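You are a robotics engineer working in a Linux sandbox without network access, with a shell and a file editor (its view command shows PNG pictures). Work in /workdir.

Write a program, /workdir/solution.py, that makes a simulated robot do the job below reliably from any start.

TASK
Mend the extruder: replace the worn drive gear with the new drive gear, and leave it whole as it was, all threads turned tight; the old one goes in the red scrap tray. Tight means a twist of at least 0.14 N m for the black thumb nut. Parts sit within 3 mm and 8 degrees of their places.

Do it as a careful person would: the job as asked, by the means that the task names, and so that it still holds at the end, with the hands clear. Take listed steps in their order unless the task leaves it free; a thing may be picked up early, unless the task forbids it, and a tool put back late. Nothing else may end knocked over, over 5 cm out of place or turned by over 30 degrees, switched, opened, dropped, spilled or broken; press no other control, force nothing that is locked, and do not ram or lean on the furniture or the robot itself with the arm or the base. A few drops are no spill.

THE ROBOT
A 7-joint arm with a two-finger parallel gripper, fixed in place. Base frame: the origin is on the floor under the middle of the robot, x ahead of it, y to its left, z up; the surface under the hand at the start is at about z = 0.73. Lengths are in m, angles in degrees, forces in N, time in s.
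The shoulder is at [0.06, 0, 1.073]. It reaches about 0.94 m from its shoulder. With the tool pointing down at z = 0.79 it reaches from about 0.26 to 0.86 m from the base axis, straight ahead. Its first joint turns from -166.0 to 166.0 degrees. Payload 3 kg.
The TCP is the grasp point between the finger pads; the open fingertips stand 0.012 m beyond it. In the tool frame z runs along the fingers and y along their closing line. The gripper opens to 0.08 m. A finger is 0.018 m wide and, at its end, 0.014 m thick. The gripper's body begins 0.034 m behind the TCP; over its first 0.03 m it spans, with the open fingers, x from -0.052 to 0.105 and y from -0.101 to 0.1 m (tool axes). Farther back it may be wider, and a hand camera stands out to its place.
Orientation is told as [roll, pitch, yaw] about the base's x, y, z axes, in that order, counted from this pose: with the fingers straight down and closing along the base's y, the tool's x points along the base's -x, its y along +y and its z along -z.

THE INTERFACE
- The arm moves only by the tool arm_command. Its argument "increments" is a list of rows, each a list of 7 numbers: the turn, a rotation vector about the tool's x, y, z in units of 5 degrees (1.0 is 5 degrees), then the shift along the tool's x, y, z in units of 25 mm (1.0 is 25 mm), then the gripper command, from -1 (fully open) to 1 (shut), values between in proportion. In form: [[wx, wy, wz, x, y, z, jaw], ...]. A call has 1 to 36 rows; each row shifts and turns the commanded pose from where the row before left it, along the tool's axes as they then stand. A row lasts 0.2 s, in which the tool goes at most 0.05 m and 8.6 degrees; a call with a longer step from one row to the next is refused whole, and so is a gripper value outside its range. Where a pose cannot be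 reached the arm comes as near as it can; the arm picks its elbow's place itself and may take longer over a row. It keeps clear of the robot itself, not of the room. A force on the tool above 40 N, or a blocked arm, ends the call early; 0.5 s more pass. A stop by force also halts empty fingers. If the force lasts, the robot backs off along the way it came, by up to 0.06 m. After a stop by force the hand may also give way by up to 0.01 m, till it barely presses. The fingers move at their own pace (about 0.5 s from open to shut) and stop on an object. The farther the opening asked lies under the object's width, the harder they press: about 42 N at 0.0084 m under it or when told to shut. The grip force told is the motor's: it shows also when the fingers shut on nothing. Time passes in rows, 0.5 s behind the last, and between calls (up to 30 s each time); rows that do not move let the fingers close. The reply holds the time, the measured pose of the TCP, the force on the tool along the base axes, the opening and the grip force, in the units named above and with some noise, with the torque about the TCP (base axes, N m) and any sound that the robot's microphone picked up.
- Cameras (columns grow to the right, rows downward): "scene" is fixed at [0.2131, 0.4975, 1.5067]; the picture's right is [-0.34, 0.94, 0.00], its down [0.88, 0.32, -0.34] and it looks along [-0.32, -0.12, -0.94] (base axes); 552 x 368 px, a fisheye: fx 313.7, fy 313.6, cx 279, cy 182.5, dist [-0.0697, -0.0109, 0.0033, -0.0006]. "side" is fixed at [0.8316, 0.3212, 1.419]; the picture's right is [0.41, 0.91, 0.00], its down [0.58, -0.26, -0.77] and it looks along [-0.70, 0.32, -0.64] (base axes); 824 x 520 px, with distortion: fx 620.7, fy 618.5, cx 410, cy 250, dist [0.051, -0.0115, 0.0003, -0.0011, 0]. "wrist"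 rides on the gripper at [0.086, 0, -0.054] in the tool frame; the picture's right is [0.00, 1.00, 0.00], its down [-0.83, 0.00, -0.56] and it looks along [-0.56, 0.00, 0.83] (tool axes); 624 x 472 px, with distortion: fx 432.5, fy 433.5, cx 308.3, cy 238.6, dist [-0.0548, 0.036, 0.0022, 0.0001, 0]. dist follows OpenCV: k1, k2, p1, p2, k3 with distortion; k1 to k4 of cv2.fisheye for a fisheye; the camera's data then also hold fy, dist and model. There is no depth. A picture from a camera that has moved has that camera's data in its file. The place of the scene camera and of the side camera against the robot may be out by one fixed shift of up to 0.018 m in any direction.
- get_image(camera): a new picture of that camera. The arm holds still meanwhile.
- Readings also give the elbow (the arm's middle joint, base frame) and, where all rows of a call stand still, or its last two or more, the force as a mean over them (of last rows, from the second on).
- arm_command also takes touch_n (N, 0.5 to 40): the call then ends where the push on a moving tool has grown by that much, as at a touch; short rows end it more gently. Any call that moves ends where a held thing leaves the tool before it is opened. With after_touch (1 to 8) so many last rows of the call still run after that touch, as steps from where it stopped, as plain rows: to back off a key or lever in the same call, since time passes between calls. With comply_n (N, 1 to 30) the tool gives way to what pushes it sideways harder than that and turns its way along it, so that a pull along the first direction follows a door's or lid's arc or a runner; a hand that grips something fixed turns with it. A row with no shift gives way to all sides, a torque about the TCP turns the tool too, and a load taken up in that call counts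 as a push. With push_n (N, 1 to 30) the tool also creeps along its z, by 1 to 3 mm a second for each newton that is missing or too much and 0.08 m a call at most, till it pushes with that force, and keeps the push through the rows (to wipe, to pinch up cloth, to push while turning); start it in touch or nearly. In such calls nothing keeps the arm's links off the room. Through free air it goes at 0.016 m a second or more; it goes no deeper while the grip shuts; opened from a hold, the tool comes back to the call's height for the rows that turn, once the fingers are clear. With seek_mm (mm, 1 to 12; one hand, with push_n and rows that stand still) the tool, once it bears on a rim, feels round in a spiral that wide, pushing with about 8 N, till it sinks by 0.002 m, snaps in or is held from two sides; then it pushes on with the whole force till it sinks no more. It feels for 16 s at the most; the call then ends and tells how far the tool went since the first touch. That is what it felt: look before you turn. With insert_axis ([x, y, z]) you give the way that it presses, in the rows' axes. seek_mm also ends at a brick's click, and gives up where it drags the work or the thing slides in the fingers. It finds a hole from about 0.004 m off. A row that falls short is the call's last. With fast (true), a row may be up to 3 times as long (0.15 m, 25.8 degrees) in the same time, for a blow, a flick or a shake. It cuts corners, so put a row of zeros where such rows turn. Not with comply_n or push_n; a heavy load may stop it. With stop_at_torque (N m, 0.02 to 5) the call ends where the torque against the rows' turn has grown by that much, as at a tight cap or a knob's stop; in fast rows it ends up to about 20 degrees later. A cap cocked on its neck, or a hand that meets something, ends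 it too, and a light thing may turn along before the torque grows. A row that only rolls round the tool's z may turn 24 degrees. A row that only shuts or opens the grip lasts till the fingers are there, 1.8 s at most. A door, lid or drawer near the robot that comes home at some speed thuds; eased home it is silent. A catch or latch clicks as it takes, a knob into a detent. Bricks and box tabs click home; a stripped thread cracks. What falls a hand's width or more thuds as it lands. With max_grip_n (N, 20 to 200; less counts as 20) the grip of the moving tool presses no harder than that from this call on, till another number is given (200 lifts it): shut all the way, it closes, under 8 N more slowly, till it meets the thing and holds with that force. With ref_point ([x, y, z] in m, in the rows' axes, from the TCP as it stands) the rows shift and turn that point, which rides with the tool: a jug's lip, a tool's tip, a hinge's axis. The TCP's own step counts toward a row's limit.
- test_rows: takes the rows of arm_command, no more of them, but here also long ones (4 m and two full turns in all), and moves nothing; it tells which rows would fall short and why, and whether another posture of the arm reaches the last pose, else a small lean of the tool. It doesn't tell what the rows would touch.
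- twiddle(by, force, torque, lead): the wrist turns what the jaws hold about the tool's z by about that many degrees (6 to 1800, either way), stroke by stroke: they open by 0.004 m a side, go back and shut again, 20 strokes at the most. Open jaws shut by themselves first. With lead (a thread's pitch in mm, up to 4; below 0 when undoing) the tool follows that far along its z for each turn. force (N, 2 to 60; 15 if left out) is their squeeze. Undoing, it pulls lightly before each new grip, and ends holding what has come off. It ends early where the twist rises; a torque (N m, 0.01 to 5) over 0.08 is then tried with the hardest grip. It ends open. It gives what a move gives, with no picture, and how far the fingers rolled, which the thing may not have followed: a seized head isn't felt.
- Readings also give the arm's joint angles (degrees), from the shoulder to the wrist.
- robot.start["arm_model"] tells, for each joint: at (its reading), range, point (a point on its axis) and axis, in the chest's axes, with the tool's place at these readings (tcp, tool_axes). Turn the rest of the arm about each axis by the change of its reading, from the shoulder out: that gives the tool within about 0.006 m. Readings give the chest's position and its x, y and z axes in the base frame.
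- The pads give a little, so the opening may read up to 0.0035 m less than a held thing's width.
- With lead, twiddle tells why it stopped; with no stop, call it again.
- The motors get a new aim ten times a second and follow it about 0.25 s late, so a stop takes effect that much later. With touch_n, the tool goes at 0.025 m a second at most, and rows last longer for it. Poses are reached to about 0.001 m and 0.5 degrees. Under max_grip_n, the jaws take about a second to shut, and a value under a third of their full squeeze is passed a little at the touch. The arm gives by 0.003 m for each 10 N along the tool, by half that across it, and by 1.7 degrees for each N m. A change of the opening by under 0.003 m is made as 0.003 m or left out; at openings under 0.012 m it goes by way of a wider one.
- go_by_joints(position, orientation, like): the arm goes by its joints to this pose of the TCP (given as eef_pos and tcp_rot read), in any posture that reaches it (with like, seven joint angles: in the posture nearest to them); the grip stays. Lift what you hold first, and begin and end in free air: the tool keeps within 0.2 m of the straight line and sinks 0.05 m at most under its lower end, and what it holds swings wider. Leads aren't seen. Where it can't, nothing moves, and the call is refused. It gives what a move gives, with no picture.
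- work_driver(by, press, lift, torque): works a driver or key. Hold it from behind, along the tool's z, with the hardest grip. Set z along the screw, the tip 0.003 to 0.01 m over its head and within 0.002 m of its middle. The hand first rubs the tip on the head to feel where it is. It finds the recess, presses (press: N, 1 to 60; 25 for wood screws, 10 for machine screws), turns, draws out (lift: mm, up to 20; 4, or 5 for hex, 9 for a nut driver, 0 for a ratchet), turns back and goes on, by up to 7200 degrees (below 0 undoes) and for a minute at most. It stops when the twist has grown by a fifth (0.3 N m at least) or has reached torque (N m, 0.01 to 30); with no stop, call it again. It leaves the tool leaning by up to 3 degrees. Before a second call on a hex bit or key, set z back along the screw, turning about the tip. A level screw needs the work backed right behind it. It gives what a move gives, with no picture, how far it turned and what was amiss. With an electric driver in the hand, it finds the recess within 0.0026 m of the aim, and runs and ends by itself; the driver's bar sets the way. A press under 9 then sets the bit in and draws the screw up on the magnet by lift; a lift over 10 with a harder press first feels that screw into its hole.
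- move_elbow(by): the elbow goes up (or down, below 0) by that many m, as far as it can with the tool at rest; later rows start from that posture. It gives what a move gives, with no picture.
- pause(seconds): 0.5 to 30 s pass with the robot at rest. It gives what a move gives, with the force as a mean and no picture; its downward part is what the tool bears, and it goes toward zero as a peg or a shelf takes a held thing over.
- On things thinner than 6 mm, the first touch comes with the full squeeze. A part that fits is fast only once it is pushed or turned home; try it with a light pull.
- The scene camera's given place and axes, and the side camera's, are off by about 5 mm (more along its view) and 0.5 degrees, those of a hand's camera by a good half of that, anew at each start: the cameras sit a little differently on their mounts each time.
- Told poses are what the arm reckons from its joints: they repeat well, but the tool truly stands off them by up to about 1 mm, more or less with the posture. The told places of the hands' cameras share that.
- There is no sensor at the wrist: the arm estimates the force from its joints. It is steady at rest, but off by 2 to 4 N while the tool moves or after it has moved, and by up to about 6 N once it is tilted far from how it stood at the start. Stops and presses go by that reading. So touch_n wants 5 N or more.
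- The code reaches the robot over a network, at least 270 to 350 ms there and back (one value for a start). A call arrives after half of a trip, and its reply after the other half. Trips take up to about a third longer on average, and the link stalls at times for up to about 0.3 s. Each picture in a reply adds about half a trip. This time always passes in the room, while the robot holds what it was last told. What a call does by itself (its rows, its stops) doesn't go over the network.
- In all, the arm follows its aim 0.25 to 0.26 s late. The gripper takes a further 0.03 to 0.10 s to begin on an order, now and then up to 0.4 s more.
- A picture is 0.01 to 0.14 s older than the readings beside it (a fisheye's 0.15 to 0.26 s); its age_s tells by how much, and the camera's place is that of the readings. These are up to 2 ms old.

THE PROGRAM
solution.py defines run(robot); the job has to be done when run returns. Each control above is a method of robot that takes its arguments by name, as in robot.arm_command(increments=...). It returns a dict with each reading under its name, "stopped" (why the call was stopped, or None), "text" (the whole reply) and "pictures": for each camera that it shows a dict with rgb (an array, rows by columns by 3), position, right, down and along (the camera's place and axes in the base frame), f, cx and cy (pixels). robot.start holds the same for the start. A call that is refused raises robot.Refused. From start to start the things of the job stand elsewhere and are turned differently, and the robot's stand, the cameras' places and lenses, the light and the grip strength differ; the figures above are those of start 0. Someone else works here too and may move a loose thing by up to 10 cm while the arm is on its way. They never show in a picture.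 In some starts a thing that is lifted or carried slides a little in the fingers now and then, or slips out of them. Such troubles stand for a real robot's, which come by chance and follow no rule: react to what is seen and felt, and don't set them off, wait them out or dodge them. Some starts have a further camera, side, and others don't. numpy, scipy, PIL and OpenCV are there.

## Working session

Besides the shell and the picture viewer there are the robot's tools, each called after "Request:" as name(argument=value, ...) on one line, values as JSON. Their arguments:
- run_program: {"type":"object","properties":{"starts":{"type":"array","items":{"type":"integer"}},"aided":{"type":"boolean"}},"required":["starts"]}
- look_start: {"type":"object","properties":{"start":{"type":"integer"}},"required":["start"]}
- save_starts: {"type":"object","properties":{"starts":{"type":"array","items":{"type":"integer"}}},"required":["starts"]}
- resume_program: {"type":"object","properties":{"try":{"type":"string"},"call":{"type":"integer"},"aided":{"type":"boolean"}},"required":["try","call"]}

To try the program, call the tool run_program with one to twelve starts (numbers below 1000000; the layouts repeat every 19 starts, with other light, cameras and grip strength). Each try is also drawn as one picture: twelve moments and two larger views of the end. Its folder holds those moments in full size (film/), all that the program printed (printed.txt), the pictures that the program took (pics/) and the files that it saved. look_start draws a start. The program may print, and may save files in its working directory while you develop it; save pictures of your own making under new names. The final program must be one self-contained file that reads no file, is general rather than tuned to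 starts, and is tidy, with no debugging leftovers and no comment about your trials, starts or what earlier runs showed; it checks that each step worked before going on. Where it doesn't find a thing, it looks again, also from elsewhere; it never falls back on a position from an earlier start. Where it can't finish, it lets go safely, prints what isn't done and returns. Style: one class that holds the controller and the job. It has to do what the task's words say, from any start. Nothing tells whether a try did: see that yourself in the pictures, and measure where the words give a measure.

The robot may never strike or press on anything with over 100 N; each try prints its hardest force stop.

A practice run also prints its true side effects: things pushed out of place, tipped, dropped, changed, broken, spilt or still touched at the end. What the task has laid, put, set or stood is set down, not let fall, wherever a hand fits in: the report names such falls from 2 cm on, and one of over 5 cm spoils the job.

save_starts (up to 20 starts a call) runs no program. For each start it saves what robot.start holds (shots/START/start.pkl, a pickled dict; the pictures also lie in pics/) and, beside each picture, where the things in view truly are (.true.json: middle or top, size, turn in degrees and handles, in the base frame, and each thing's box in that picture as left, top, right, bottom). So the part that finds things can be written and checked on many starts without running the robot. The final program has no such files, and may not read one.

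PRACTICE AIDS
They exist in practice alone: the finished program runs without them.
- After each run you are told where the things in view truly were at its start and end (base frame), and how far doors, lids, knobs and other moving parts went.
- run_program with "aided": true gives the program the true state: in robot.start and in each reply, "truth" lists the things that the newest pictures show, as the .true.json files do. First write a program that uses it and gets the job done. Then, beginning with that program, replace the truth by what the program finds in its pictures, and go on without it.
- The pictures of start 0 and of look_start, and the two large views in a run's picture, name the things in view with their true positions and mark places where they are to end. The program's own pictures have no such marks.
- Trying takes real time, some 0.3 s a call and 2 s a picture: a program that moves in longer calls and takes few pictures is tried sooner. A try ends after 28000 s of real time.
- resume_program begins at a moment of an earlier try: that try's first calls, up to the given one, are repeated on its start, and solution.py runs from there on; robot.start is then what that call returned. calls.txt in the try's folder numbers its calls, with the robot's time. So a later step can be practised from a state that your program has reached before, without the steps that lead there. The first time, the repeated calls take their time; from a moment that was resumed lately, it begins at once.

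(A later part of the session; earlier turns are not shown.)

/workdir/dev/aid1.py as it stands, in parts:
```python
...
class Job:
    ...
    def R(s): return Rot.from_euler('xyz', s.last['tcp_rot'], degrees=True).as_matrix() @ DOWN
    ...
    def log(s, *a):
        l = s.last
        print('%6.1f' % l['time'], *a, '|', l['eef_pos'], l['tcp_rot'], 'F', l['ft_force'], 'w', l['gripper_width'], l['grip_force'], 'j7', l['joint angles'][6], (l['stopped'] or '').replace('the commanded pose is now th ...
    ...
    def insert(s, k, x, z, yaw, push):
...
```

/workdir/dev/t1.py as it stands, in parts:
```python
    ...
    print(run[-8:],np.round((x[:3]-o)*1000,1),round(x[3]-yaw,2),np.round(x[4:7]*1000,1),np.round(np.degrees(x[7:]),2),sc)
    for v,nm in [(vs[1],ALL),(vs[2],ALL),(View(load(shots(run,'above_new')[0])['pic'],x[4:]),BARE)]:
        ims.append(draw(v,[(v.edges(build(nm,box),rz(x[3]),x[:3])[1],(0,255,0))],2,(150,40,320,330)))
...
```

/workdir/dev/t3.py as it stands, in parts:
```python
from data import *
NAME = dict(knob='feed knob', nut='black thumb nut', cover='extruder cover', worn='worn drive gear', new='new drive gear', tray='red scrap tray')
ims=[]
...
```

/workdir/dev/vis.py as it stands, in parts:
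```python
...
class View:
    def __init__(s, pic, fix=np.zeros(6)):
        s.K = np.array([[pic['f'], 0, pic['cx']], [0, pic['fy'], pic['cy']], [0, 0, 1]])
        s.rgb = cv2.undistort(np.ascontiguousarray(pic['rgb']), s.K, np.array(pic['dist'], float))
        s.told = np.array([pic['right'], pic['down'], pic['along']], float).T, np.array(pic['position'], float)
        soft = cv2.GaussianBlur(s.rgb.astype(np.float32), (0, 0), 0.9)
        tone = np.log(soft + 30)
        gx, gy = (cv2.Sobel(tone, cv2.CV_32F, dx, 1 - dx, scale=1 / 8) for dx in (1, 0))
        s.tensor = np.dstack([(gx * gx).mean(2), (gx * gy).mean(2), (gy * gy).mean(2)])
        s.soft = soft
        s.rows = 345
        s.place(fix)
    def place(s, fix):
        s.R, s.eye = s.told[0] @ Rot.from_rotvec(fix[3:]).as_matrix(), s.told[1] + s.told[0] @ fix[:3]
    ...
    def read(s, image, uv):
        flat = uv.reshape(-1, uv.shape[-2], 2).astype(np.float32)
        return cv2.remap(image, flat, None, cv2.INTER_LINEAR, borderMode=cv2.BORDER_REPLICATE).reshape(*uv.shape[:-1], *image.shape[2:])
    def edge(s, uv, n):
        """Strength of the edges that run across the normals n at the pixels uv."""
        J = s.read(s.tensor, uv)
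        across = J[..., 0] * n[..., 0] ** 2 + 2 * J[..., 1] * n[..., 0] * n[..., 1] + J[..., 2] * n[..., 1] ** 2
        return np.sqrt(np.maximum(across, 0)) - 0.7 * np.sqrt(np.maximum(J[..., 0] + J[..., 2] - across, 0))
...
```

View /workdir/dev/a.png

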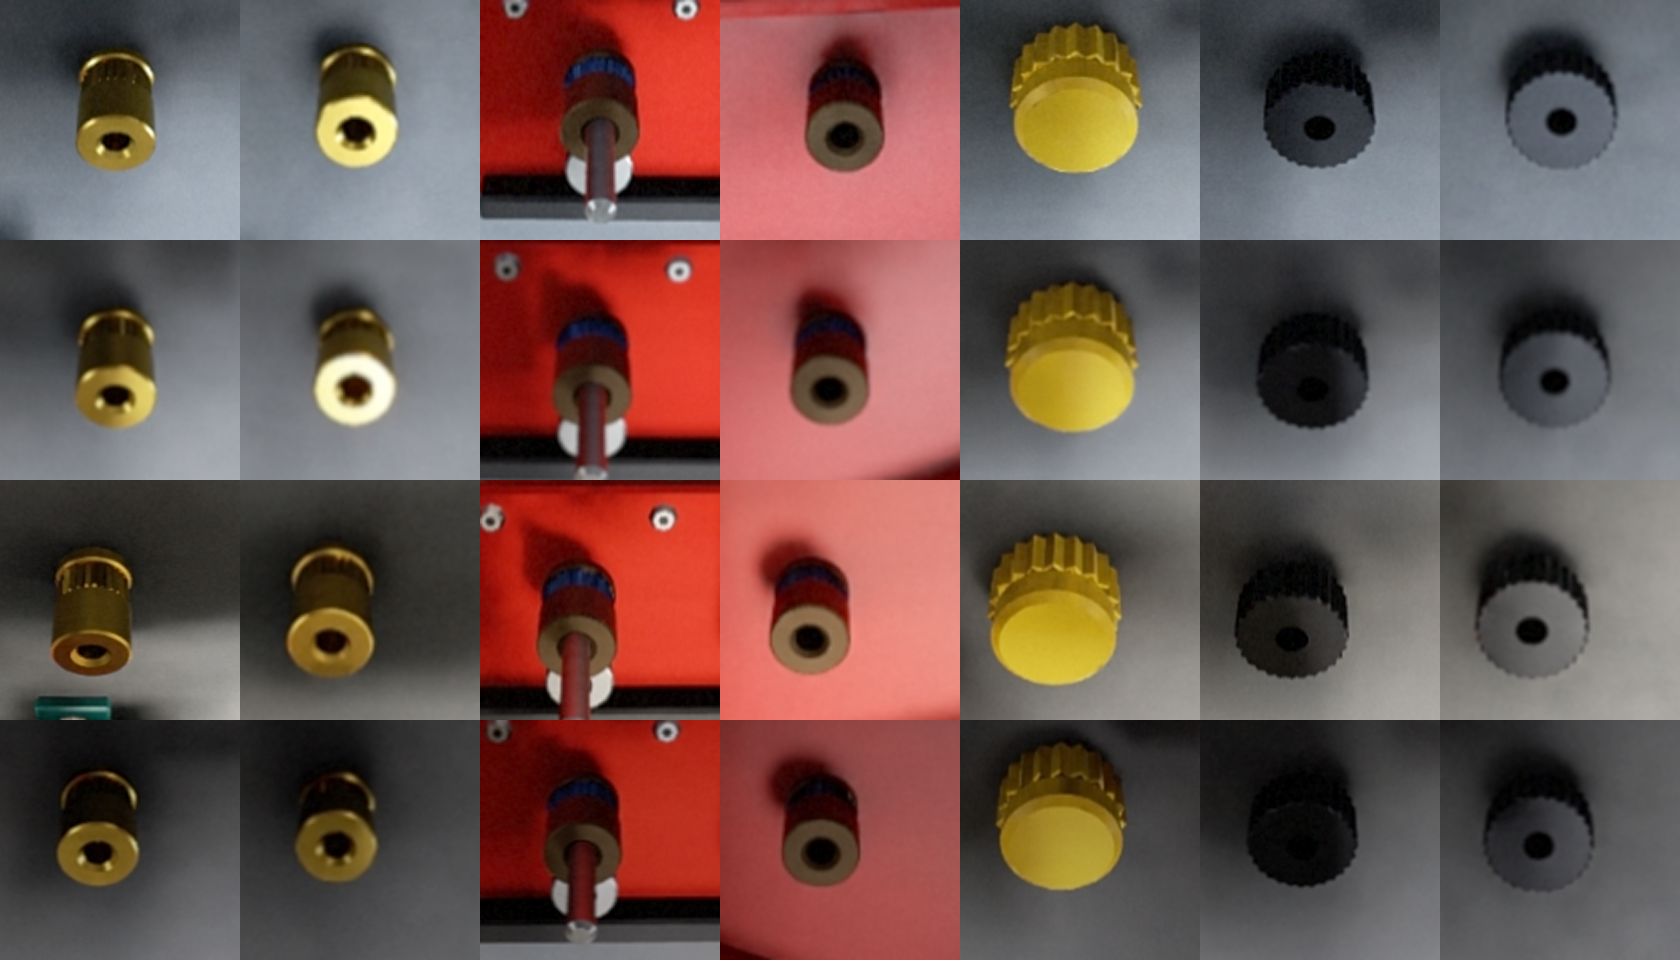

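```bash
cd /workdir && cat > src/a_geometry.py <<'E'
"""Replaces the extruder's worn drive gear, guided by the wrist camera and by touch.

Things are modelled as sets of convex solids and found by fitting their edges to pictures.
Shapes are written in mm; all else is in m and degrees. The extruder's own frame has x along
the cover, y towards the idler and z up from the bench.
"""
from types import SimpleNamespace

import cv2
import numpy as np
from scipy import ndimage
from scipy.spatial.transform import Rotation

UP = np.array([0., 0., 1.])
DOWN = np.diag([-1., 1., -1.])


# ---------------------------------------------------------------- geometry

def turn(yaw, pitch=0.):
    return Rotation.from_euler('yz', [pitch, yaw], degrees=True).as_matrix()


def wrap(angle):
    return (angle + 180.) % 360. - 180.


def heading(vector):
    return np.degrees(np.arctan2(vector[1], vector[0]))


def distance(a, b):
    return np.linalg.norm(np.subtract(a, b), axis=-1)


def prism(corners, low, high):
    """A convex solid on anticlockwise corners; one without height is a line on a face."""
    corners, low, high = np.array(corners, float) / 1000, low / 1000, high / 1000
    sides = np.roll(corners, -1, 0) - corners
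    lengths = np.linalg.norm(sides, axis=1)
    along = sides / lengths[:, None]
    normals = np.c_[along[:, 1], -along[:, 0], 0 * lengths]
    return SimpleNamespace(
        corners=corners, along=along, marks=np.r_[0, np.cumsum(lengths)], low=low, high=high,
        normals=np.vstack([normals, UP, -UP]), limits=np.r_[(normals[:, :2] * corners).sum(1), high, -low],
        sharp=(along * np.roll(along, 1, 0)).sum(1) < 0.6)


def block(x0, x1, y0, y1, low, high, radius=0):
    hubs = [(x1 - radius, y1 - radius), (x0 + radius, y1 - radius), (x0 + radius, y0 + radius), (x1 - radius, y0 + radius)]
    arc = np.arange(0, 91, 30) if radius else np.zeros(1)
    return prism([(x + radius * np.cos(a), y + radius * np.sin(a))
                  for i, (x, y) in enumerate(hubs) for a in np.radians(90 * i + arc)], low, high)


def disc(radius, low, high, x=0, y=0):
    a = np.linspace(0, 2 * np.pi, 32 if radius > 4 else 16, endpoint=False)
    return prism(np.c_[x + radius * np.cos(a), y + radius * np.sin(a)], low, high)


def rim(solid, spacing):
    """Points spread round a solid, and the side that each lies on."""
    count = max(8, int(solid.marks[-1] / spacing))
    at = (np.arange(count) + 0.5) * solid.marks[-1] / count
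    side = np.searchsorted(solid.marks, at) - 1
    return solid.corners[side] + solid.along[side] * (at - solid.marks[side])[:, None], side


def outline(shape, eye, spacing):
    """Points and directions of the edges that face an eye, all in the shape's frame."""
    points, ways = [], []
    for solid in shape:
        facing = solid.normals @ eye > solid.limits
        walls, height = facing[:-2], solid.high - solid.low
        ring, side = rim(solid, spacing)
        for z, face in ((solid.high, facing[-2] or not height), (solid.low, facing[-1]))[:2 if height else 1]:
            seen = walls[side] | face
            points.append(np.c_[ring, np.full(len(ring), z)][seen])
            ways.append(np.c_[solid.along[side], np.zeros(len(ring))][seen])
        count = round(height / spacing)
        levels = solid.low + (np.arange(count) + 0.5) * height / max(count, 1)
        posts = solid.corners[(walls != np.roll(walls, 1)) | (walls & solid.sharp)]
        points.append(np.c_[np.repeat(posts, count, 0), np.tile(levels, len(posts))])
        ways.append(np.tile(UP, (count * len(posts), 1)))
    return np.vstack(points), np.vstack(ways)


def free_share(points, ends, body, margin):
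    """How much of the way from each point to its end lies before a body; 1 where it misses."""
    start = (points - body.t) @ body.R
    way = (ends - body.t) @ body.R - start
    share = np.ones(len(start))
    for solid in body.shape:
        if solid.high > solid.low:
            rate = way @ solid.normals.T
            cut = (solid.limits + margin - start @ solid.normals.T) / np.where(np.abs(rate) < 1e-9, 1e-9, rate)
            enter = np.where(rate <= -1e-9, cut, 0).max(1, initial=0)
            leave = np.where(rate > -1e-9, cut, 1).min(1, initial=1)
            share = np.where(enter < leave, np.minimum(share, enter), share)
    return share


def surface(body, spacing=0.004):
    """A cloud of points on a body."""
    points = []
    for solid in body.shape:
        ring, middle = rim(solid, spacing)[0], solid.corners.mean(0)
        for z in np.linspace(solid.low, solid.high, 2 + int((solid.high - solid.low) / 0.01)):
            for size in (1, 0.5) if z in (solid.low, solid.high) else (1,):
                points.append(np.c_[middle + (ring - middle) * size, np.full(len(ring), z)])
    return np.vstack(points) @ body.R.T + body.t


def posed(body, R, t):
    return SimpleNamespace(**{**vars(body), 'R': R, 't': np.array(t, float)})

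E
cat > src/c_vision.py <<'E'

# ---------------------------------------------------------------- vision

SECTORS = 12
CLEAR_ROWS = 340


def make_view(picture, fix):
    """A picture without distortion, with its edges sorted by direction."""
    K = np.array([[picture['f'], 0, picture['cx']], [0, picture.get('fy', picture['f']), picture['cy']], [0, 0, 1]])
    rgb = cv2.undistort(np.ascontiguousarray(picture['rgb']), K, np.array(picture.get('dist', np.zeros(5)), float))
    soft = cv2.GaussianBlur(rgb.astype(np.float32), (0, 0), 0.9)[:CLEAR_ROWS]
    tone = np.log(soft + 30)
    gx, gy = (cv2.Sobel(tone, cv2.CV_32F, dx, 1 - dx, scale=1 / 8) for dx in (1, 0))
    tensor = np.dstack([(gx * gx).mean(2), (gx * gy).mean(2), (gy * gy).mean(2)])
    angles = np.arange(SECTORS, dtype=np.float32) * np.float32(np.pi / SECTORS)
    sectors = [cv2.dilate(clarity(strength(tensor, np.cos(a), np.sin(a))), np.ones((3, 3))) for a in angles]
    view = SimpleNamespace(
        rgb=rgb, soft=soft, tensor=tensor, sectors=sectors, focus=np.diag(K)[:2], middle=K[:2, 2],
        axes=np.array([picture['right'], picture['down'], picture['along']], float).T,
        position=np.array(picture['position'], float))
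    remount(view, fix)
    return view


def remount(view, fix):
    """Corrects a view for the camera's shift and turn on its mount."""
    view.R = view.axes @ Rotation.from_rotvec(fix[3:]).as_matrix()
    view.eye = view.position + view.axes @ fix[:3]


def strength(tensor, nx, ny):
    """The contrast across the normal (nx, ny), less some of that along the edge."""
    across = tensor[..., 0] * nx * nx + 2 * tensor[..., 1] * nx * ny + tensor[..., 2] * ny * ny
    return np.sqrt(np.maximum(across, 0)) - 0.7 * np.sqrt(np.maximum(tensor[..., 0] + tensor[..., 2] - across, 0))


def clarity(contrast):
    return np.clip((contrast - 0.006) / 0.025, 0, 1)


def project(view, points):
    q = (points - view.eye) @ view.R
    return q[..., :2] / np.maximum(q[..., 2:], 0.01) * view.focus + view.middle


def unproject(view, pixels, z):
    ray = np.insert((pixels - view.middle) / view.focus, 2, 1, axis=-1) @ view.R.T
    return view.eye + ray * (z - view.eye[2]) / np.minimum(ray[..., 2:], -0.05)


def framed(view, pixels):
    return ((pixels > 4) & (pixels < np.array(view.soft.shape[1::-1]) - 5)).all(-1)


def unhidden(view, points, bodies, margin=0.0005):
    seen = np.ones(len(points), bool)
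    for body in bodies:
        seen &= free_share(points, view.eye, body, margin) == 1
    return seen


def edges(view, bodies, others=(), step=4):
    """The visible edges of bodies: points, pixels, normals, and the share that is in sight."""
    points, ways = [], []
    for body in bodies:
        p, w = outline(body.shape, (view.eye - body.t) @ body.R, step * distance(view.eye, body.t) / view.focus[0])
        points.append(p @ body.R.T + body.t)
        ways.append(w @ body.R.T)
    points, ways = np.vstack(points), np.vstack(ways)
    front = unhidden(view, points, bodies, -0.0002)
    points, ways = points[front], ways[front]
    pixels = project(view, points)
    run = project(view, points + 0.001 * ways) - pixels
    normals = run[:, ::-1] * [1, -1] / np.maximum(distance(run, 0), 1e-9)[:, None]
    seen = framed(view, pixels) & unhidden(view, points, others)
    return SimpleNamespace(points=points[seen], pixels=pixels[seen], normals=normals[seen], share=seen.mean())


def match(view, found, reach):
    """The best shift of these edges within reach (px), and how well they then lie on the picture's."""
    total = np.zeros((2 * reach + 1, 2 * reach + 1), np.float32)
    sectors = np.round(heading(found.normals.T) * SECTORS / 180).astype(int) % SECTORS
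    for (u, v), sector in zip(np.round(found.pixels).astype(int) - reach, sectors):
        patch = view.sectors[sector][max(v, 0):v + 2 * reach + 1, max(u, 0):u + 2 * reach + 1]
        total[max(-v, 0):, max(-u, 0):][:patch.shape[0], :patch.shape[1]] += patch
    v, u = np.unravel_index(total.argmax(), total.shape)
    return np.array([u, v], float) - reach, total[v, u] / max(len(sectors), 12)


def nearest_edges(view, pixels, normals, reach):
    """How far along each normal the likeliest edge lies, and how clear it is."""
    steps = np.arange(-reach - 0.5, reach + 0.6, 0.5)
    probes = (pixels[:, None] + normals[:, None] * steps[:, None]).astype(np.float32)
    tensor = cv2.remap(view.tensor, probes, None, cv2.INTER_LINEAR, borderMode=cv2.BORDER_REPLICATE)
    profile = strength(tensor, normals[:, :1], normals[:, 1:])
    before, at, after = profile[:, :-2], profile[:, 1:-1], profile[:, 2:]
    worth = ((at >= before) & (at > after)) * at / (np.abs(at) + 0.03) * np.exp(-0.5 * (steps[1:-1] / reach) ** 2)
    best = np.arange(len(pixels)), worth.argmax(1)
    before, at, after = before[best], at[best], after[best]
    offset = steps[1 + best[1]] + 0.25 * np.clip((before - after) / np.minimum(before - 2 * at + after, -1e-9), -1, 1)
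    return offset, clarity(at) * (worth[best] > 0)


def refine(views, bodies, others, freedom, reach=0, fix=None):
    """Moves bodies as one till their edges lie on those in the views, and tells how well they do.

    freedom holds the spread of the shift and of the turn (m, rad; base axes), reach the first
    error in px. Given a fix, the camera's seat on its mount is fitted too, in place.
    """
    spread = np.r_[freedom, (0.004, 0.004, 0.004, 0.006, 0.006, 0.006) if fix is not None else np.zeros(6)]
    gone = np.zeros(12)
    if fix is not None:
        gone[6:] = fix / spread[6:]
    score = 0.
    for band in (3, 3, 2, 2):
        pivot, rows, offsets, weights = bodies[0].t, [], [], []
        for view in views:
            found = edges(view, bodies, others)
            if len(found.points) < 8:
                continue
            shift = match(view, found, reach)[0] if reach else np.zeros(2)
            offset, weight = nearest_edges(view, found.pixels + shift, found.normals, band)
            q = (found.points - view.eye) @ view.R
            slope = found.normals * view.focus / q[:, 2:]
            slope = np.c_[slope, -(slope * q[:, :2]).sum(1) / q[:, 2]]
            pull = slope @ view.R.T
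            rows.append(np.c_[pull, np.cross(found.points - pivot, pull), -slope, -np.cross(q, slope)] * spread)
            offsets.append(offset + found.normals @ shift)
            weights.append(weight)
        if not rows:
            return 0.
        rows, offsets, weights = np.vstack(rows), np.hstack(offsets), np.hstack(weights)
        step = np.zeros(12)
        for width in (1000 if reach else 4, 3, 2, 1.5, 1.2):
            trust = 0.1 * weights / (1 + ((offsets - rows @ step) / width) ** 2) ** 2
            step = np.linalg.solve(rows.T @ (rows * trust[:, None]) + np.eye(12), rows.T @ (offsets * trust) - gone)
        score = np.mean(weights * np.exp(-0.5 * ((offsets - rows @ step) / 1.2) ** 2))
        gone, step, reach = gone + step, step * spread, reach // 5
        swing = Rotation.from_rotvec(step[3:6]).as_matrix()
        for body in bodies:
            body.R, body.t = swing @ body.R, pivot + step[:3] + swing @ (body.t - pivot)
        if fix is not None:
            fix += step[6:]
            for view in views:
                remount(view, fix)
    return score

E
cat > dev/data.py <<'E'
import pickle,glob,numpy as np,cv2,os,time
for _f in sorted(glob.glob('/workdir/src/[a-c]_*.py')): exec(compile(open(_f).read(),_f,'exec'))
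NS=SimpleNamespace
NAME = dict(knob='feed knob', nut='black thumb nut', cover='extruder cover', worn='worn drive gear', new='new drive gear', tray='red scrap tray')
def load(f):
    d=pickle.load(open(f,'rb')); d['f']=f; return d
def runs(pat='01[34]_*'): return [r for r in sorted(glob.glob('/workdir/runs/'+pat)) if len(glob.glob(r+'/v*.pkl'))>6]
def shots(run,*tags): return [f for f in sorted(glob.glob(run+'/v*.pkl')) if any(os.path.basename(f)[5:].startswith(t) for t in tags)]
def things(d,name): return [o for o in d['truth'] if o['name']==NAME.get(name,name) and 'centre' in o]
def ext_truth(run):
    for f in shots(run,'over','scan'):
        d=load(f); c=things(d,'extruder cover'); n=things(d,'black thumb nut')
        if c and len(n)==2: return np.array([*np.mean([o['centre'][:2] for o in c+n],0),0.73]),c[0]['yaw']
def draw(v,uvs,sc=2,crop=None,gamma=0.8,text=None,r=16):
    m=(cv2.resize((v.rgb[...,::-1]/255.)**gamma,None,fx=sc,fy=sc,interpolation=cv2.INTER_CUBIC).clip(0,1)*255).astype(np.uint8).copy()
    for uv,col in uvs:
        for p in uv: cv2.circle(m,(int((p[0]+.5)*sc*16-8),int((p[1]+.5)*sc*16-8)),r,col,-1,cv2.LINE_AA,4)
    if crop is not None:
        x,y,w,h=[int(k*sc) for k in crop]; m=np.pad(m,((1200,1200),(1200,1200),(0,0)))[y+1200:y+1200+h,x+1200:x+1200+w].copy()
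    if text: cv2.putText(m,text,(4,14),0,0.45,(0,255,255),1)
    return m
def closeup(v,bodies,size=0.022,px=240,text=None,others=(),c=None):
    b=bodies[0]; c=surface(b).mean(0) if c is None else c; uv=project(v,c); s=433*size/distance(c,v.eye)
    return cv2.resize(draw(v,[(edges(v,bodies,others).pixels,(0,255,0))],px/2/s,(uv[0]-s,uv[1]-s,2*s,2*s),text=text,r=12),(px,px))
def mont(ims,cols,out='/workdir/dev/a.png'):
    h=max(m.shape[0] for m in ims); w=max(m.shape[1] for m in ims)
    W=np.zeros((h*((len(ims)+cols-1)//cols),w*cols,3),np.uint8)
    for i,m in enumerate(ims): W[i//cols*h:i//cols*h+m.shape[0],i%cols*w:i%cols*w+m.shape[1]]=m
    cv2.imwrite(out,W)
E
cat > dev/t2.py <<'E'
from data import *
SPEC=dict(
 base=['b',[-27.5,27.5,-27.5,27.5,0,20],0], lug=['b',[-43,43,-7,7,0,2],0], motor=['b',[-21,21,-21,21,20,43],4],
 plate=['b',[-47.5,47.5,-20,28,43,47],0], blockL=['b',[-47.5,-30,-12,14,47,67],0], blockR=['b',[30,47.5,-12,14,47,67],0],
 lever=['b',[-28,24,22,27,47,57],0], idler=['c',[-6.5,6.5,9,22,47,56],0],
 studL=['c',[-41.5,-36.5,-2.5,2.5,67,87],0], studR=['c',[36.5,41.5,-2.5,2.5,67,87],0], shaft=['c',[-2.5,2.5,-2.5,2.5,47,87],0],
 cover=['b',[-48,48,-13,13,67,76],5], nutL=['c',[-48.6,-29.4,-9.6,9.6,80,90],0], nutR=['c',[29.4,48.6,-9.6,9.6,80,90],0],
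 knob=['c',[-11.8,11.8,-11.8,11.8,79,89],0], cap=['c',[-10.8,10.8,-10.8,10.8,89,94],0])
def build(names,box):
    out=[]
    for n in names:
        k,_,r=SPEC[n]; b=box[n]
        out.append(block(*b,r) if k=='b' else disc((b[1]-b[0]+b[3]-b[2])/4,b[4],b[5],(b[0]+b[1])/2,(b[2]+b[3])/2))
    return out
ALL=list(SPEC); BARE=ALL[:11]
box={n:np.array(SPEC[n][1],float) for n in SPEC}
b0={n:b.copy() for n,b in box.items()}
S=[]
for run in runs():
    o,yaw=ext_truth(run); fs=shots(run,'cal','over')[1:]+shots(run,'before_knob'); nm=[ALL]*len(fs); k=len(fs)
    for t,n in (('before_cover',BARE+['cover']),('above_new',BARE),('above_nut0',BARE+['cover'])):
        f=shots(run,t)[:1]; fs+=f; nm+=[n]*len(f)
    S.append(NS(vs=[make_view(load(f)['pic'],np.zeros(6)) for f in fs],nm=nm,k=k,b=NS(R=turn(yaw),t=o+[.003,.002,0]),fix=np.zeros(6),o=o,yaw=yaw,run=run))
for it in range(5):
    A=[];B=[];W=[]
    for s in S:
        s.b.shape=build(ALL,box); t0=time.time(); sc=refine(s.vs[:s.k],[s.b],[],(.02,.02,0,0,0,.2),30 if it==0 else 0,s.fix)
        if it in (0,4): print(s.run[-8:],np.round((s.b.t-s.o)*1000,1),round(wrap(heading(s.b.R[:,0])-s.yaw),2),np.round(s.fix[:3]*1000,1),np.round(np.degrees(s.fix[3:]),2),round(sc,2),round(time.time()-t0,2))
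        for v,nm in zip(s.vs,s.nm):
            remount(v,s.fix); sh=build(nm,box)
            for k,name in enumerate(nm):
                me=NS(shape=[sh[k]],R=s.b.R,t=s.b.t); e=edges(v,[me]); m=unhidden(v,e.points,[NS(shape=sh,R=s.b.R,t=s.b.t)],-0.0002)
                if not m.any(): continue
                uv,n,Wp=e.pixels[m],e.normals[m],e.points[m]; P=(Wp-s.b.t)@s.b.R
                off,w=nearest_edges(v,uv,n,5 if it<2 else 3); J=np.zeros((len(P),len(ALL)*6))
                for ax in range(3):
                    g=((project(v,Wp+s.b.R[:,ax]*1e-3)-uv)*n).sum(1); lo,hi=box[name][2*ax:2*ax+2]; f=(P[:,ax]*1000-lo)/(hi-lo); j=ALL.index(name)*6+2*ax
                    J[:,j]=g*(1-f); J[:,j+1]=g*f
                A.append(J);B.append(off);W.append(w)
    A,B,W=np.vstack(A),np.hstack(B),np.hstack(W); cur=np.hstack([box[n]-b0[n] for n in ALL]); d=np.zeros(len(cur))
    lam=np.hstack([[3,3,3,3,1e3 if b0[n][4] in (0,47,67) else 3,3] if n!='cover' else [1e5]*6 for n in ALL])
    for k in range(5):
        r=B-A@d; w=W/(1+(r/1.5)**2)**2*0.1
        d=np.linalg.solve(A.T@(A*w[:,None])+np.diag(lam),A.T@(B*w)-lam*cur)
    for i,n in enumerate(ALL): box[n]+=d[6*i:6*i+6]
for n in ALL: print(n,np.round(box[n],1))
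ims=[]
for s in S[6:8]:
    for i in (3,4,7): ims.append(draw(s.vs[i],[(edges(s.vs[i],[NS(shape=build(s.nm[i],box),R=s.b.R,t=s.b.t)]).pixels,(0,255,0))],2,(150,40,320,300)))
mont(ims,3)
E
cd dev; export OMP_NUM_THREADS=1; time python t2.py
```

```text
3_start1 [-0.1  0.2  0. ] -0.1 [ 0.6 -2.4  2.6] [0.02 0.16 0.15] 0.67 0.22
3_start4 [0.5 0.5 0. ] -0.5 [-0.7 -0.5 -0.6] [-0.2  0.5  0.3] 0.61 0.2
_start21 [-0.2 -0.7  0. ] -0.52 [0.2 1.1 0.1] [-0.39  0.08  0.1 ] 0.64 0.2
_start22 [-0.2  0.2  0. ] 0.13 [-0.7  0.2 -3.9] [-0.15 -0.17 -0.02] 0.67 0.22
_start24 [-0.2 -0.   0. ] -0.55 [ 1.3 -0.6  1.3] [-0.06  0.05  0.06] 0.6 0.21
_start25 [ 0.3 -0.2  0. ] 0.41 [-0.2  0.8 -3.5] [-0.32 -0.2  -0.04] 0.65 0.21
_start27 [-0.1  0.4  0. ] 0.05 [2.7 0.7 0.8] [-0.1   0.41  0.2 ] 0.64 0.21
_start28 [0.4 0.1 0. ] 0.51 [2.1 2.8 3.6] [ 0.01 -0.01 -0.02] 0.63 0.21
_start29 [ 0.2 -0.2  0. ] 0.34 [ 2.1 -1.3  1.6] [-0.09  0.01  0.  ] 0.61 0.21
_start30 [-0.2 -0.5  0. ] 0.25 [-1.   1.8  0.8] [0.21 0.09 0.19] 0.61 0.21
_start31 [-0.6  0.2  0. ] -0.03 [ 4.7 -2.1  2. ] [0.06 0.02 0.02] 0.64 0.2
_start35 [ 0.7 -0.2  0. ] 0.11 [ 2.3  3.1 -1.1] [-0.14  0.19  0.16] 0.64 0.21
_start37 [ 0.6 -0.5  0. ] -0.35 [1.5 1.4 4.6] [ 0.06  0.15 -0.03] 0.61 0.21
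3_start1 [-0.2  0.2  0. ] -0.08 [ 0.6 -2.2  3.3] [0.15 0.16 0.09] 0.77 0.17
3_start4 [0.5 0.5 0. ] -0.55 [-0.5 -0.3 -0.7] [-0.13  0.44  0.25] 0.71 0.15
_start21 [-0.2 -0.8  0. ] -0.55 [0.2 1.4 0.4] [-0.25  0.07  0.07] 0.73 0.15
_start22 [-0.3  0.2  0. ] 0.17 [-0.8  0.4 -3.3] [-0.05 -0.17 -0.13] 0.77 0.15
_start24 [-0.3 -0.   0. ] -0.66 [ 1.1 -0.7  1.1] [-0.07  0.09  0.04] 0.7 0.16
_start25 [ 0.2 -0.2  0. ] 0.41 [-0.3  1.  -3.5] [-0.22 -0.18 -0.12] 0.76 0.16
_start27 [-0.2  0.4  0. ] 0.09 [2.6 0.9 1.3] [0.01 0.45 0.1 ] 0.74 0.15
_start28 [0.4 0.1 0. ] 0.3 [2.1 2.9 4.3] [0.13 0.01 0.09] 0.72 0.16
_start29 [ 0.1 -0.1  0. ] 0.11 [ 2.2 -1.   2. ] [ 0.05 -0.02  0.1 ] 0.71 0.15
_start30 [-0.2 -0.4  0. ] 0.21 [-1.1  1.9  0.5] [0.28 0.13 0.16] 0.71 0.15
_start31 [-0.7  0.1  0. ] -0.08 [ 4.8 -1.9  2.8] [ 0.2   0.   -0.02] 0.73 0.16
_start35 [ 0.7 -0.1  0. ] 0.11 [ 2.2  3.3 -0.4] [-0.03  0.21  0.04] 0.73 0.15
_start37 [ 0.6 -0.6  0. ] -0.15 [1.5 1.5 4.9] [ 0.17  0.13 -0.25] 0.71 0.15
base [-27.5  27.6 -27.7  27.6   0.   19.8]
lug [-43.2  43.3  -7.7   7.1   0.    1.1]
motor [-20.5  20.8 -20.8  21.1  19.6  43.1]
plate [-46.9  47.  -20.4  28.1  42.1  48. ]
blockL [-47.2 -29.6 -11.8  13.8  47.   66.6]
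blockR [ 29.7  47.3 -11.9  13.8  47.   66.7]
lever [-31.1  23.2  22.9  27.9  47.   56. ]
idler [-6.8  6.6  9.3 22.  47.  55.5]
studL [-41.5 -35.9  -2.3   2.7  67.   87.4]
studR [36.  41.5 -2.4  2.2 67.  85.9]
shaft [-2.   2.1 -2.5  2.4 47.  86.6]
cover [-48.  48. -13.  13.  67.  76.]
nutL [-48.2 -29.1  -9.5   9.4  80.1  89.6]
nutR [29.3 48.1 -9.7  9.7 80.3 89.2]
knob [-11.7  11.8 -11.6  11.6  79.2  88.4]
cap [-10.4  10.6 -10.8  10.9  88.2  93.2]
real	0m25.927s
user	0m23.440s
sys	0m2.419s
```

View /workdir/dev/a.png

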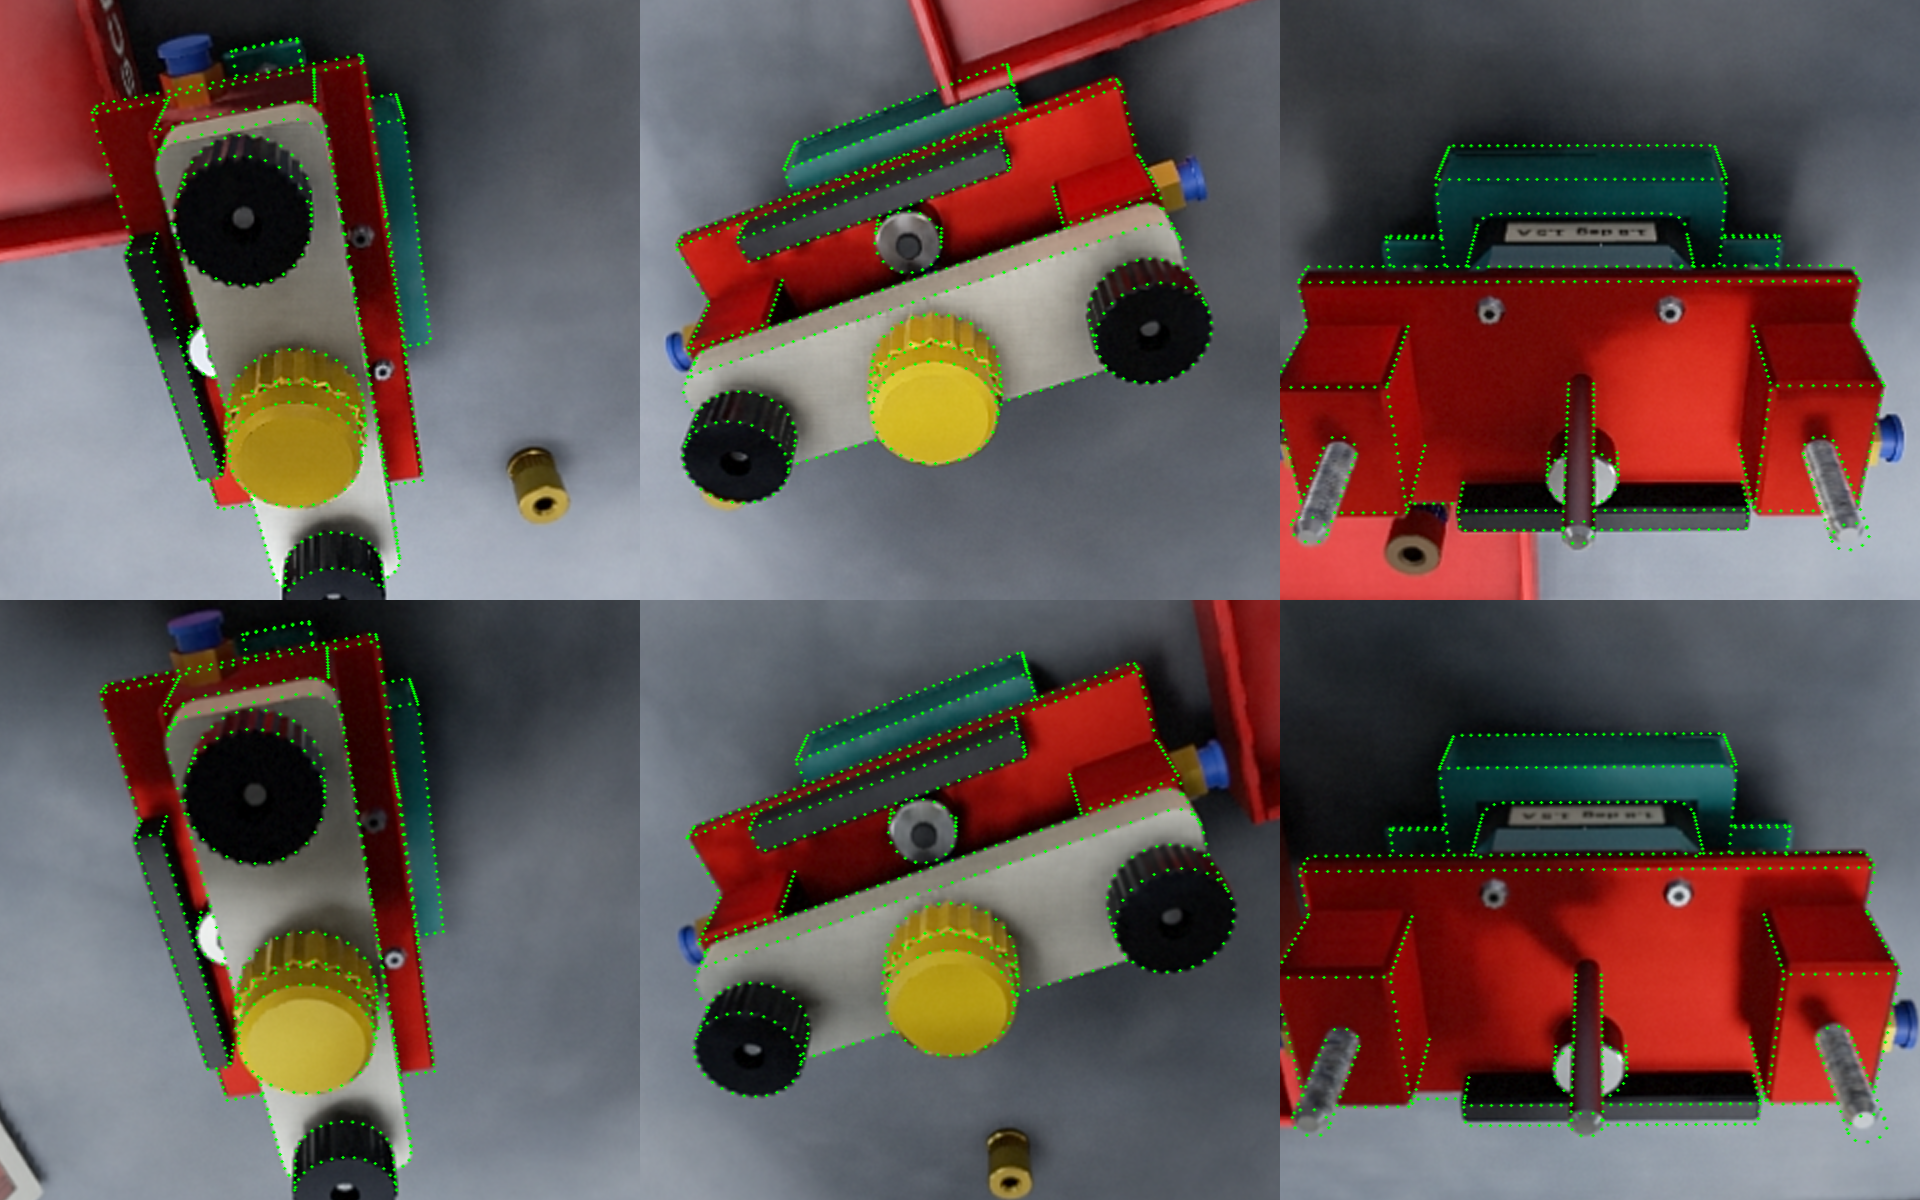

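```bash
cd /workdir && cat > src/b_things.py <<'E'

# ---------------------------------------------------------------- the things

STUD_X = 38.6
FRAME = [
    block(-27.5, 27.5, -27.5, 27.5, 0, 20), block(-43, 43, -7.3, 7.3, 0, 2), block(-20.7, 20.7, -21, 21, 20, 42, 4),
    block(-47, 47, -20.3, 28, 42.3, 47.5), block(-47.2, -29.7, -12, 14, 47, 66.8), block(29.7, 47.2, -12, 14, 47, 66.8),
    block(-30, 23.5, 23, 28, 47, 56), disc(6.5, 47, 55.5, y=15.6),
    disc(2.5, 67, 86.5, -STUD_X), disc(2.5, 67, 86.5, STUD_X), disc(2.3, 47, 86.6)]
TRAY = [block(-50, 50, 37, 40, 0, 24), block(-50, 50, -40, -37, 0, 24), block(47, 50, -40, 40, 0, 24),
        block(-50, -47, -40, 40, 0, 24), block(-50, 50, -40, 40, 0, 4)]
KNOB = [disc(11.7, 1, 10.4), disc(10.7, 10.4, 15.3)]
NUT = [disc(4.8, 0, 4), disc(9.6, 4, 13.5), disc(2.5, 13.5, 13.5), disc(2.5, 0, 0)]
GEAR = [disc(7, 0, 1.5), disc(6.2, 1.5, 7), disc(6.5, 7, 19), disc(2.8, 19, 19), disc(2.8, 0, 0)]
COVER = [block(-47.7, 47.7, -13, 13, 0, 9, 5)] + [disc(3, z, z, x) for x in (-STUD_X, 0, STUD_X) for z in (0, 9)]

E
cat >> dev/data.py <<'E'
def assembled(o,R,on=('cover','nut0','nut1','knob')):
    seat=dict(cover=(COVER,0,67),nut0=(NUT,-STUD_X,76),nut1=(NUT,STUD_X,76),knob=(KNOB,0,78),gear=(GEAR,0,47))
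    return [NS(shape=FRAME,R=R,t=np.array(o))]+[NS(shape=seat[k][0],R=R,t=o+R@[seat[k][1]/1e3,0,seat[k][2]/1e3]) for k in on]
def calib(run):
    o,yaw=ext_truth(run); fix=np.zeros(6); bs=assembled(o,turn(yaw))
    refine([make_view(load(f)['pic'],fix) for f in shots(run,'cal','over')[1:]],bs,[],(.02,.02,0,0,0,.2),30,fix)
    return bs[0],fix
E
cat > dev/t3.py <<'E'
from data import *
import collections
SH=dict(knob=KNOB,nut=NUT,new=GEAR,cover=COVER,worn=GEAR); res=collections.defaultdict(list); ims=[]
rng=np.random.default_rng(0)
for run in runs():
    ext,fix=calib(run); o,_=ext_truth(run)
    for f in shots(run,'left','find','near'):
        d=load(f); tag,k=d['tag'].split('_'); k=k.rstrip('01'); v=make_view(d['pic'],fix)
        th=min(things(d,k),key=lambda q:distance(q['centre'][:2],d['p'][:2]),default=None)
        if th is None or th['tilt']>5: continue
        t=np.array([*th['centre'][:2],0.73+0.004*(k=='worn')]); b=NS(shape=SH[k],R=turn(th['yaw']+(3 if k=='cover' else 0)),t=t+[*rng.uniform(-.003,.003,2),0])
        sc=refine([v],[b],[ext],(.02,.02,0,0,0,.2 if k=='cover' else 0),20)
        e=(b.t-t-(ext.t-o))@d['R']*1000
        res[k,tag].append([e[0],e[1],sc,edges(v,[b],[ext]).share,match(v,edges(v,[b],[ext]),1)[1]])
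        if run[-2:] in ('21','35') and tag!='left' and d['tag'][-1]!='1' or np.hypot(*e[:2])>1.6: ims.append(closeup(v,[b],0.06 if k=='cover' else 0.018,text='%s %s %.1f'%(run[-2:],d['tag'],np.hypot(*e[:2]))))
for k,r in sorted(res.items()):
    r=np.array(r); print(k,len(r),'mean',r[:,:2].mean(0).round(2),'sd',r[:,:2].std(0).round(2),'score',r[:,2].min().round(2),r[:,2].mean().round(2),'share',r[:,3].min().round(2),'match',r[:,4].min().round(2),r[:,4].mean().round(2))
mont(ims,7)
E
cd dev; export OMP_NUM_THREADS=1; time python t3.py
```

```text
('cover', 'find') 12 mean [-0.06  0.27] sd [0.4  0.44] score 0.79 0.88 share 1.0 match 0.99 1.0
('cover', 'left') 11 mean [-0.1   0.15] sd [0.49 0.43] score 0.82 0.88 share 1.0 match 0.99 1.0
('cover', 'near') 12 mean [0.23 0.17] sd [0.55 0.36] score 0.83 0.86 share 0.73 match 0.98 1.0
('knob', 'find') 11 mean [-0.42 -0.26] sd [0.75 0.27] score 0.53 0.73 share 1.0 match 0.99 1.0
('knob', 'left') 13 mean [-0.45 -0.27] sd [0.35 0.34] score 0.68 0.76 share 1.0 match 0.98 1.0
('knob', 'near') 11 mean [ 0.15 -0.36] sd [0.38 0.26] score 0.72 0.8 share 1.0 match 0.94 0.99
('new', 'find') 16 mean [0.06 0.09] sd [0.62 0.47] score 0.56 0.7 share 0.54 match 1.0 1.0
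('new', 'left') 4 mean [-0.08 -0.22] sd [1.26 0.64] score 0.64 0.68 share 1.0 match 0.98 0.99
('new', 'near') 16 mean [ 0.56 -0.16] sd [0.82 0.61] score 0.0 0.53 share 0.0 match 0.0 0.92
('nut', 'find') 27 mean [-0.49 -0.25] sd [0.37 0.45] score 0.74 0.82 share 1.0 match 0.94 0.99
('nut', 'left') 26 mean [-0.43 -0.21] sd [0.41 0.44] score 0.75 0.83 share 1.0 match 0.95 0.99
('nut', 'near') 27 mean [ 0.1  -0.25] sd [0.37 0.49] score 0.69 0.78 share 1.0 match 0.89 0.98
('worn', 'find') 1 mean [-2.46  1.26] sd [0. 0.] score 0.0 0.0 share 0.0 match 0.0 0.0
('worn', 'left') 12 mean [-0.34 -0.26] sd [0.41 0.45] score 0.64 0.71 share 1.0 match 1.0 1.0
real	0m13.148s
user	0m12.781s
sys	0m0.838s
```

View /workdir/dev/a.png

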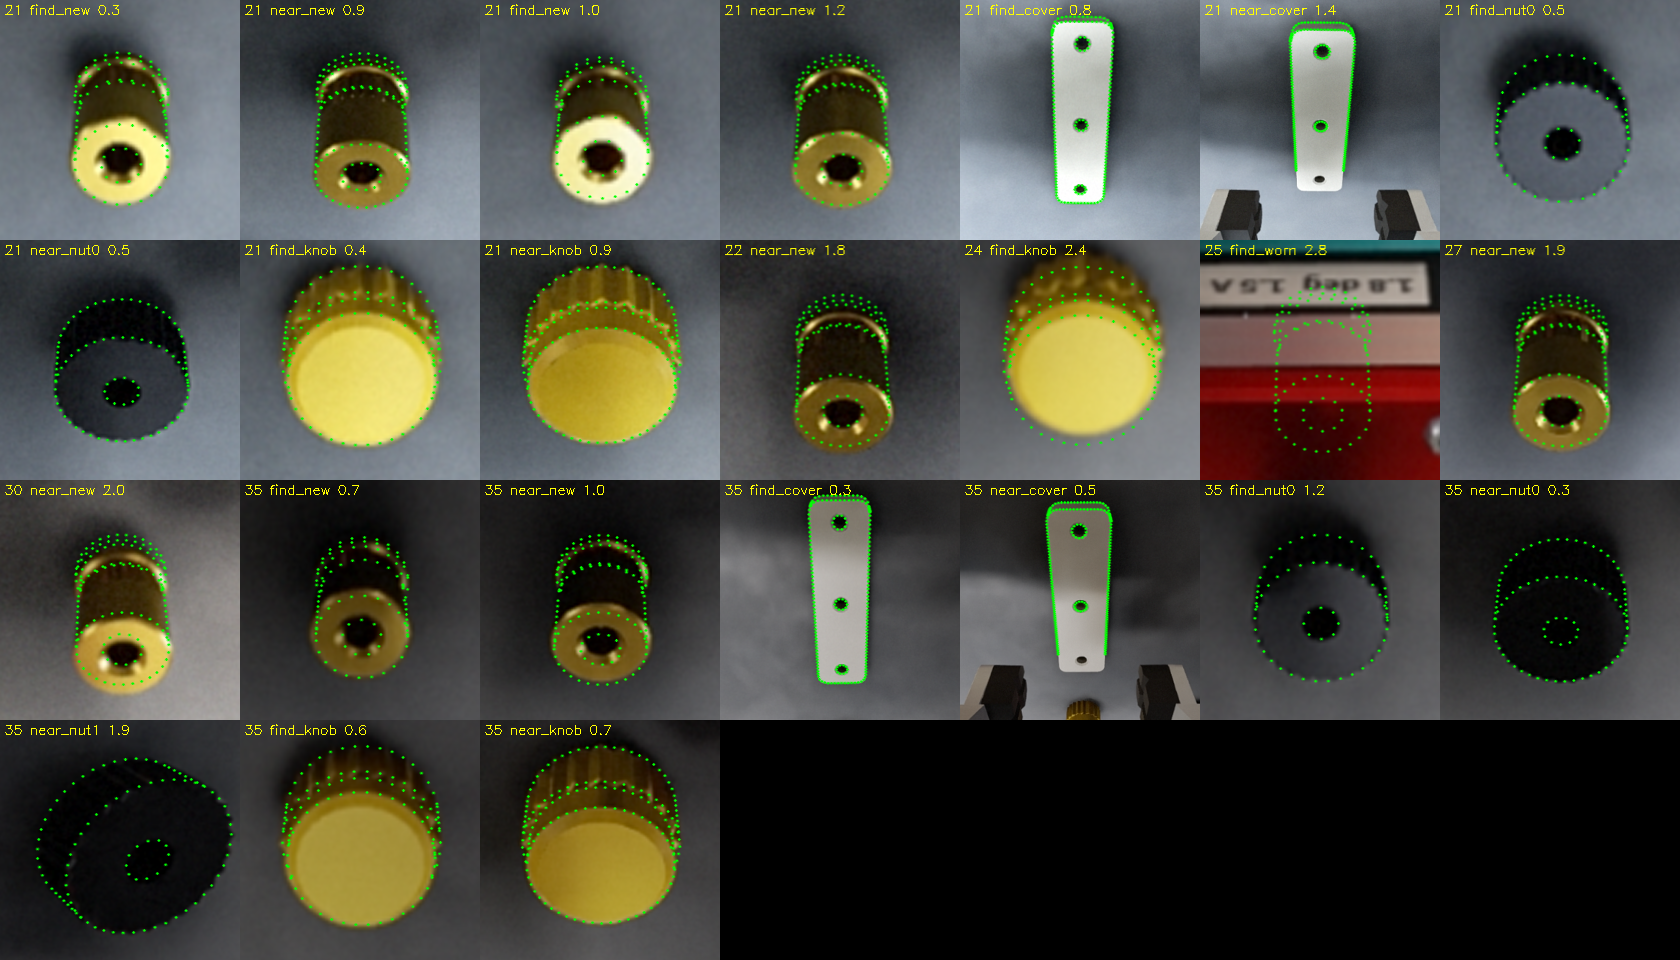

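```bash
cd /workdir && python - <<'E'
import re
s=open('src/c_vision.py').read()
s=s.replace("""    sectors = [cv2.dilate(clarity(strength(tensor, np.cos(a), np.sin(a))), np.ones((3, 3))) for a in angles]
""","""    sectors = [cv2.GaussianBlur(clarity(strength(tensor, np.cos(a), np.sin(a))), (0, 0), 0.8) for a in angles]
""")
s=s.replace("""    return np.clip((contrast - 0.006) / 0.025, 0, 1)
""","""    contrast = np.maximum(contrast - 0.005, 0)
    return contrast / (contrast + 0.015)
""")
open('src/c_vision.py','w').write(s)
s=open('src/b_things.py').read()
s=s.replace("GEAR = [disc(7, 0, 1.5), disc(6.2, 1.5, 7), disc(6.5, 7, 19)","GEAR = [disc(6.5, 0, 1.5), disc(5.8, 1.5, 7), disc(6.6, 7, 19)")
open('src/b_things.py','w').write(s)
E
cat > dev/t4.py <<'E'
from data import *
M=dict(new=[[6.5,0,1.5],[5.8,1.5,7],[6.6,7,19],[2.8,19,19]],worn=[[6.5,0,1.5],[5.8,1.5,7],[6.6,7,19],[2.8,19,19]],nut=[[9.6,4,13.5],[2.5,13.5,13.5]],knob=[[11.7,1,10.4],[10.7,10.4,15.3]])
D={k:[] for k in M}
for run in runs():
    ext,fix=calib(run); o,_=ext_truth(run)
    for f in shots(run,'left','find','near','cal','before'):
        d=load(f); v=make_view(d['pic'],fix)
        for k in M:
            for th in things(d,k):
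                c=np.array(th['centre'])
                if th['tilt']>5 or c[2]>0.75 or distance(c,v.eye)>0.24 or k=='worn' and not 'left' in f: continue
                D[k].append((v,ext,np.array([*c[:2],0.73+0.004*(k=='worn')])+(ext.t-o)*0.5))
ims=[]
for k,m in M.items():
    m=np.array(m,float); m0=m.copy()
    for it in range(4):
        A=[];B=[];W=[];bs=[]
        for v,ext,t in D[k]:
            sh=[disc(*q) for q in m]; b=NS(shape=sh,R=np.eye(3),t=t.copy())
            if edges(v,[b],[ext]).share<0.95: continue
            refine([v],[b],[ext],(.00012,.00012,0,0,0,0),0); bs.append((v,b))
            for i,q in enumerate(m):
                e=edges(v,[NS(shape=[sh[i]],R=b.R,t=b.t)],[ext]); s=unhidden(v,e.points,[b],-0.0002)
                if not s.any(): continue
                uv,n,P=e.pixels[s],e.normals[s],e.points[s]-b.t; off,w=nearest_edges(v,uv,n,3); J=np.zeros((len(P),m.size))
                g=lambda dv:((project(v,P+b.t+dv)-uv)*n).sum(1)
                J[:,3*i]=g(P*[1,1,0]/q[0]); f=(P[:,2]*1000-q[1])/max(q[2]-q[1],1e-6) if q[2]>q[1] else 1
                J[:,3*i+1]=g(UP*1e-3)*(1-f); J[:,3*i+2]=g(UP*1e-3)*f
                A.append(J);B.append(off);W.append(w)
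        A,B,W=np.vstack(A),np.hstack(B),np.hstack(W); d=np.zeros(m.size)
        for _ in range(5):
            w=W/(1+((B-A@d)/1.5)**2)**2; d=np.linalg.solve(A.T@(A*w[:,None])+np.eye(m.size),A.T@(B*w))
        m+=d.reshape(m.shape); flat=m0[:,1]==m0[:,2]; raw=m.copy(); m[flat,1]=m[flat,2]=m[~flat,2].max()
    print(k,len(bs),raw.round(2).tolist())
    bs.sort(key=lambda q:distance(q[0].eye,q[1].t))
    ims+=[closeup(v,[b],0.016,300) for v,b in bs[:5]]
mont(ims,5)
E
cd dev; export OMP_NUM_THREADS=1; time python t4.py
```

```text
bash:  3067 Killed                     python t4.py

real	1m34.466s
user	0m12.623s
sys	0m26.139s
```

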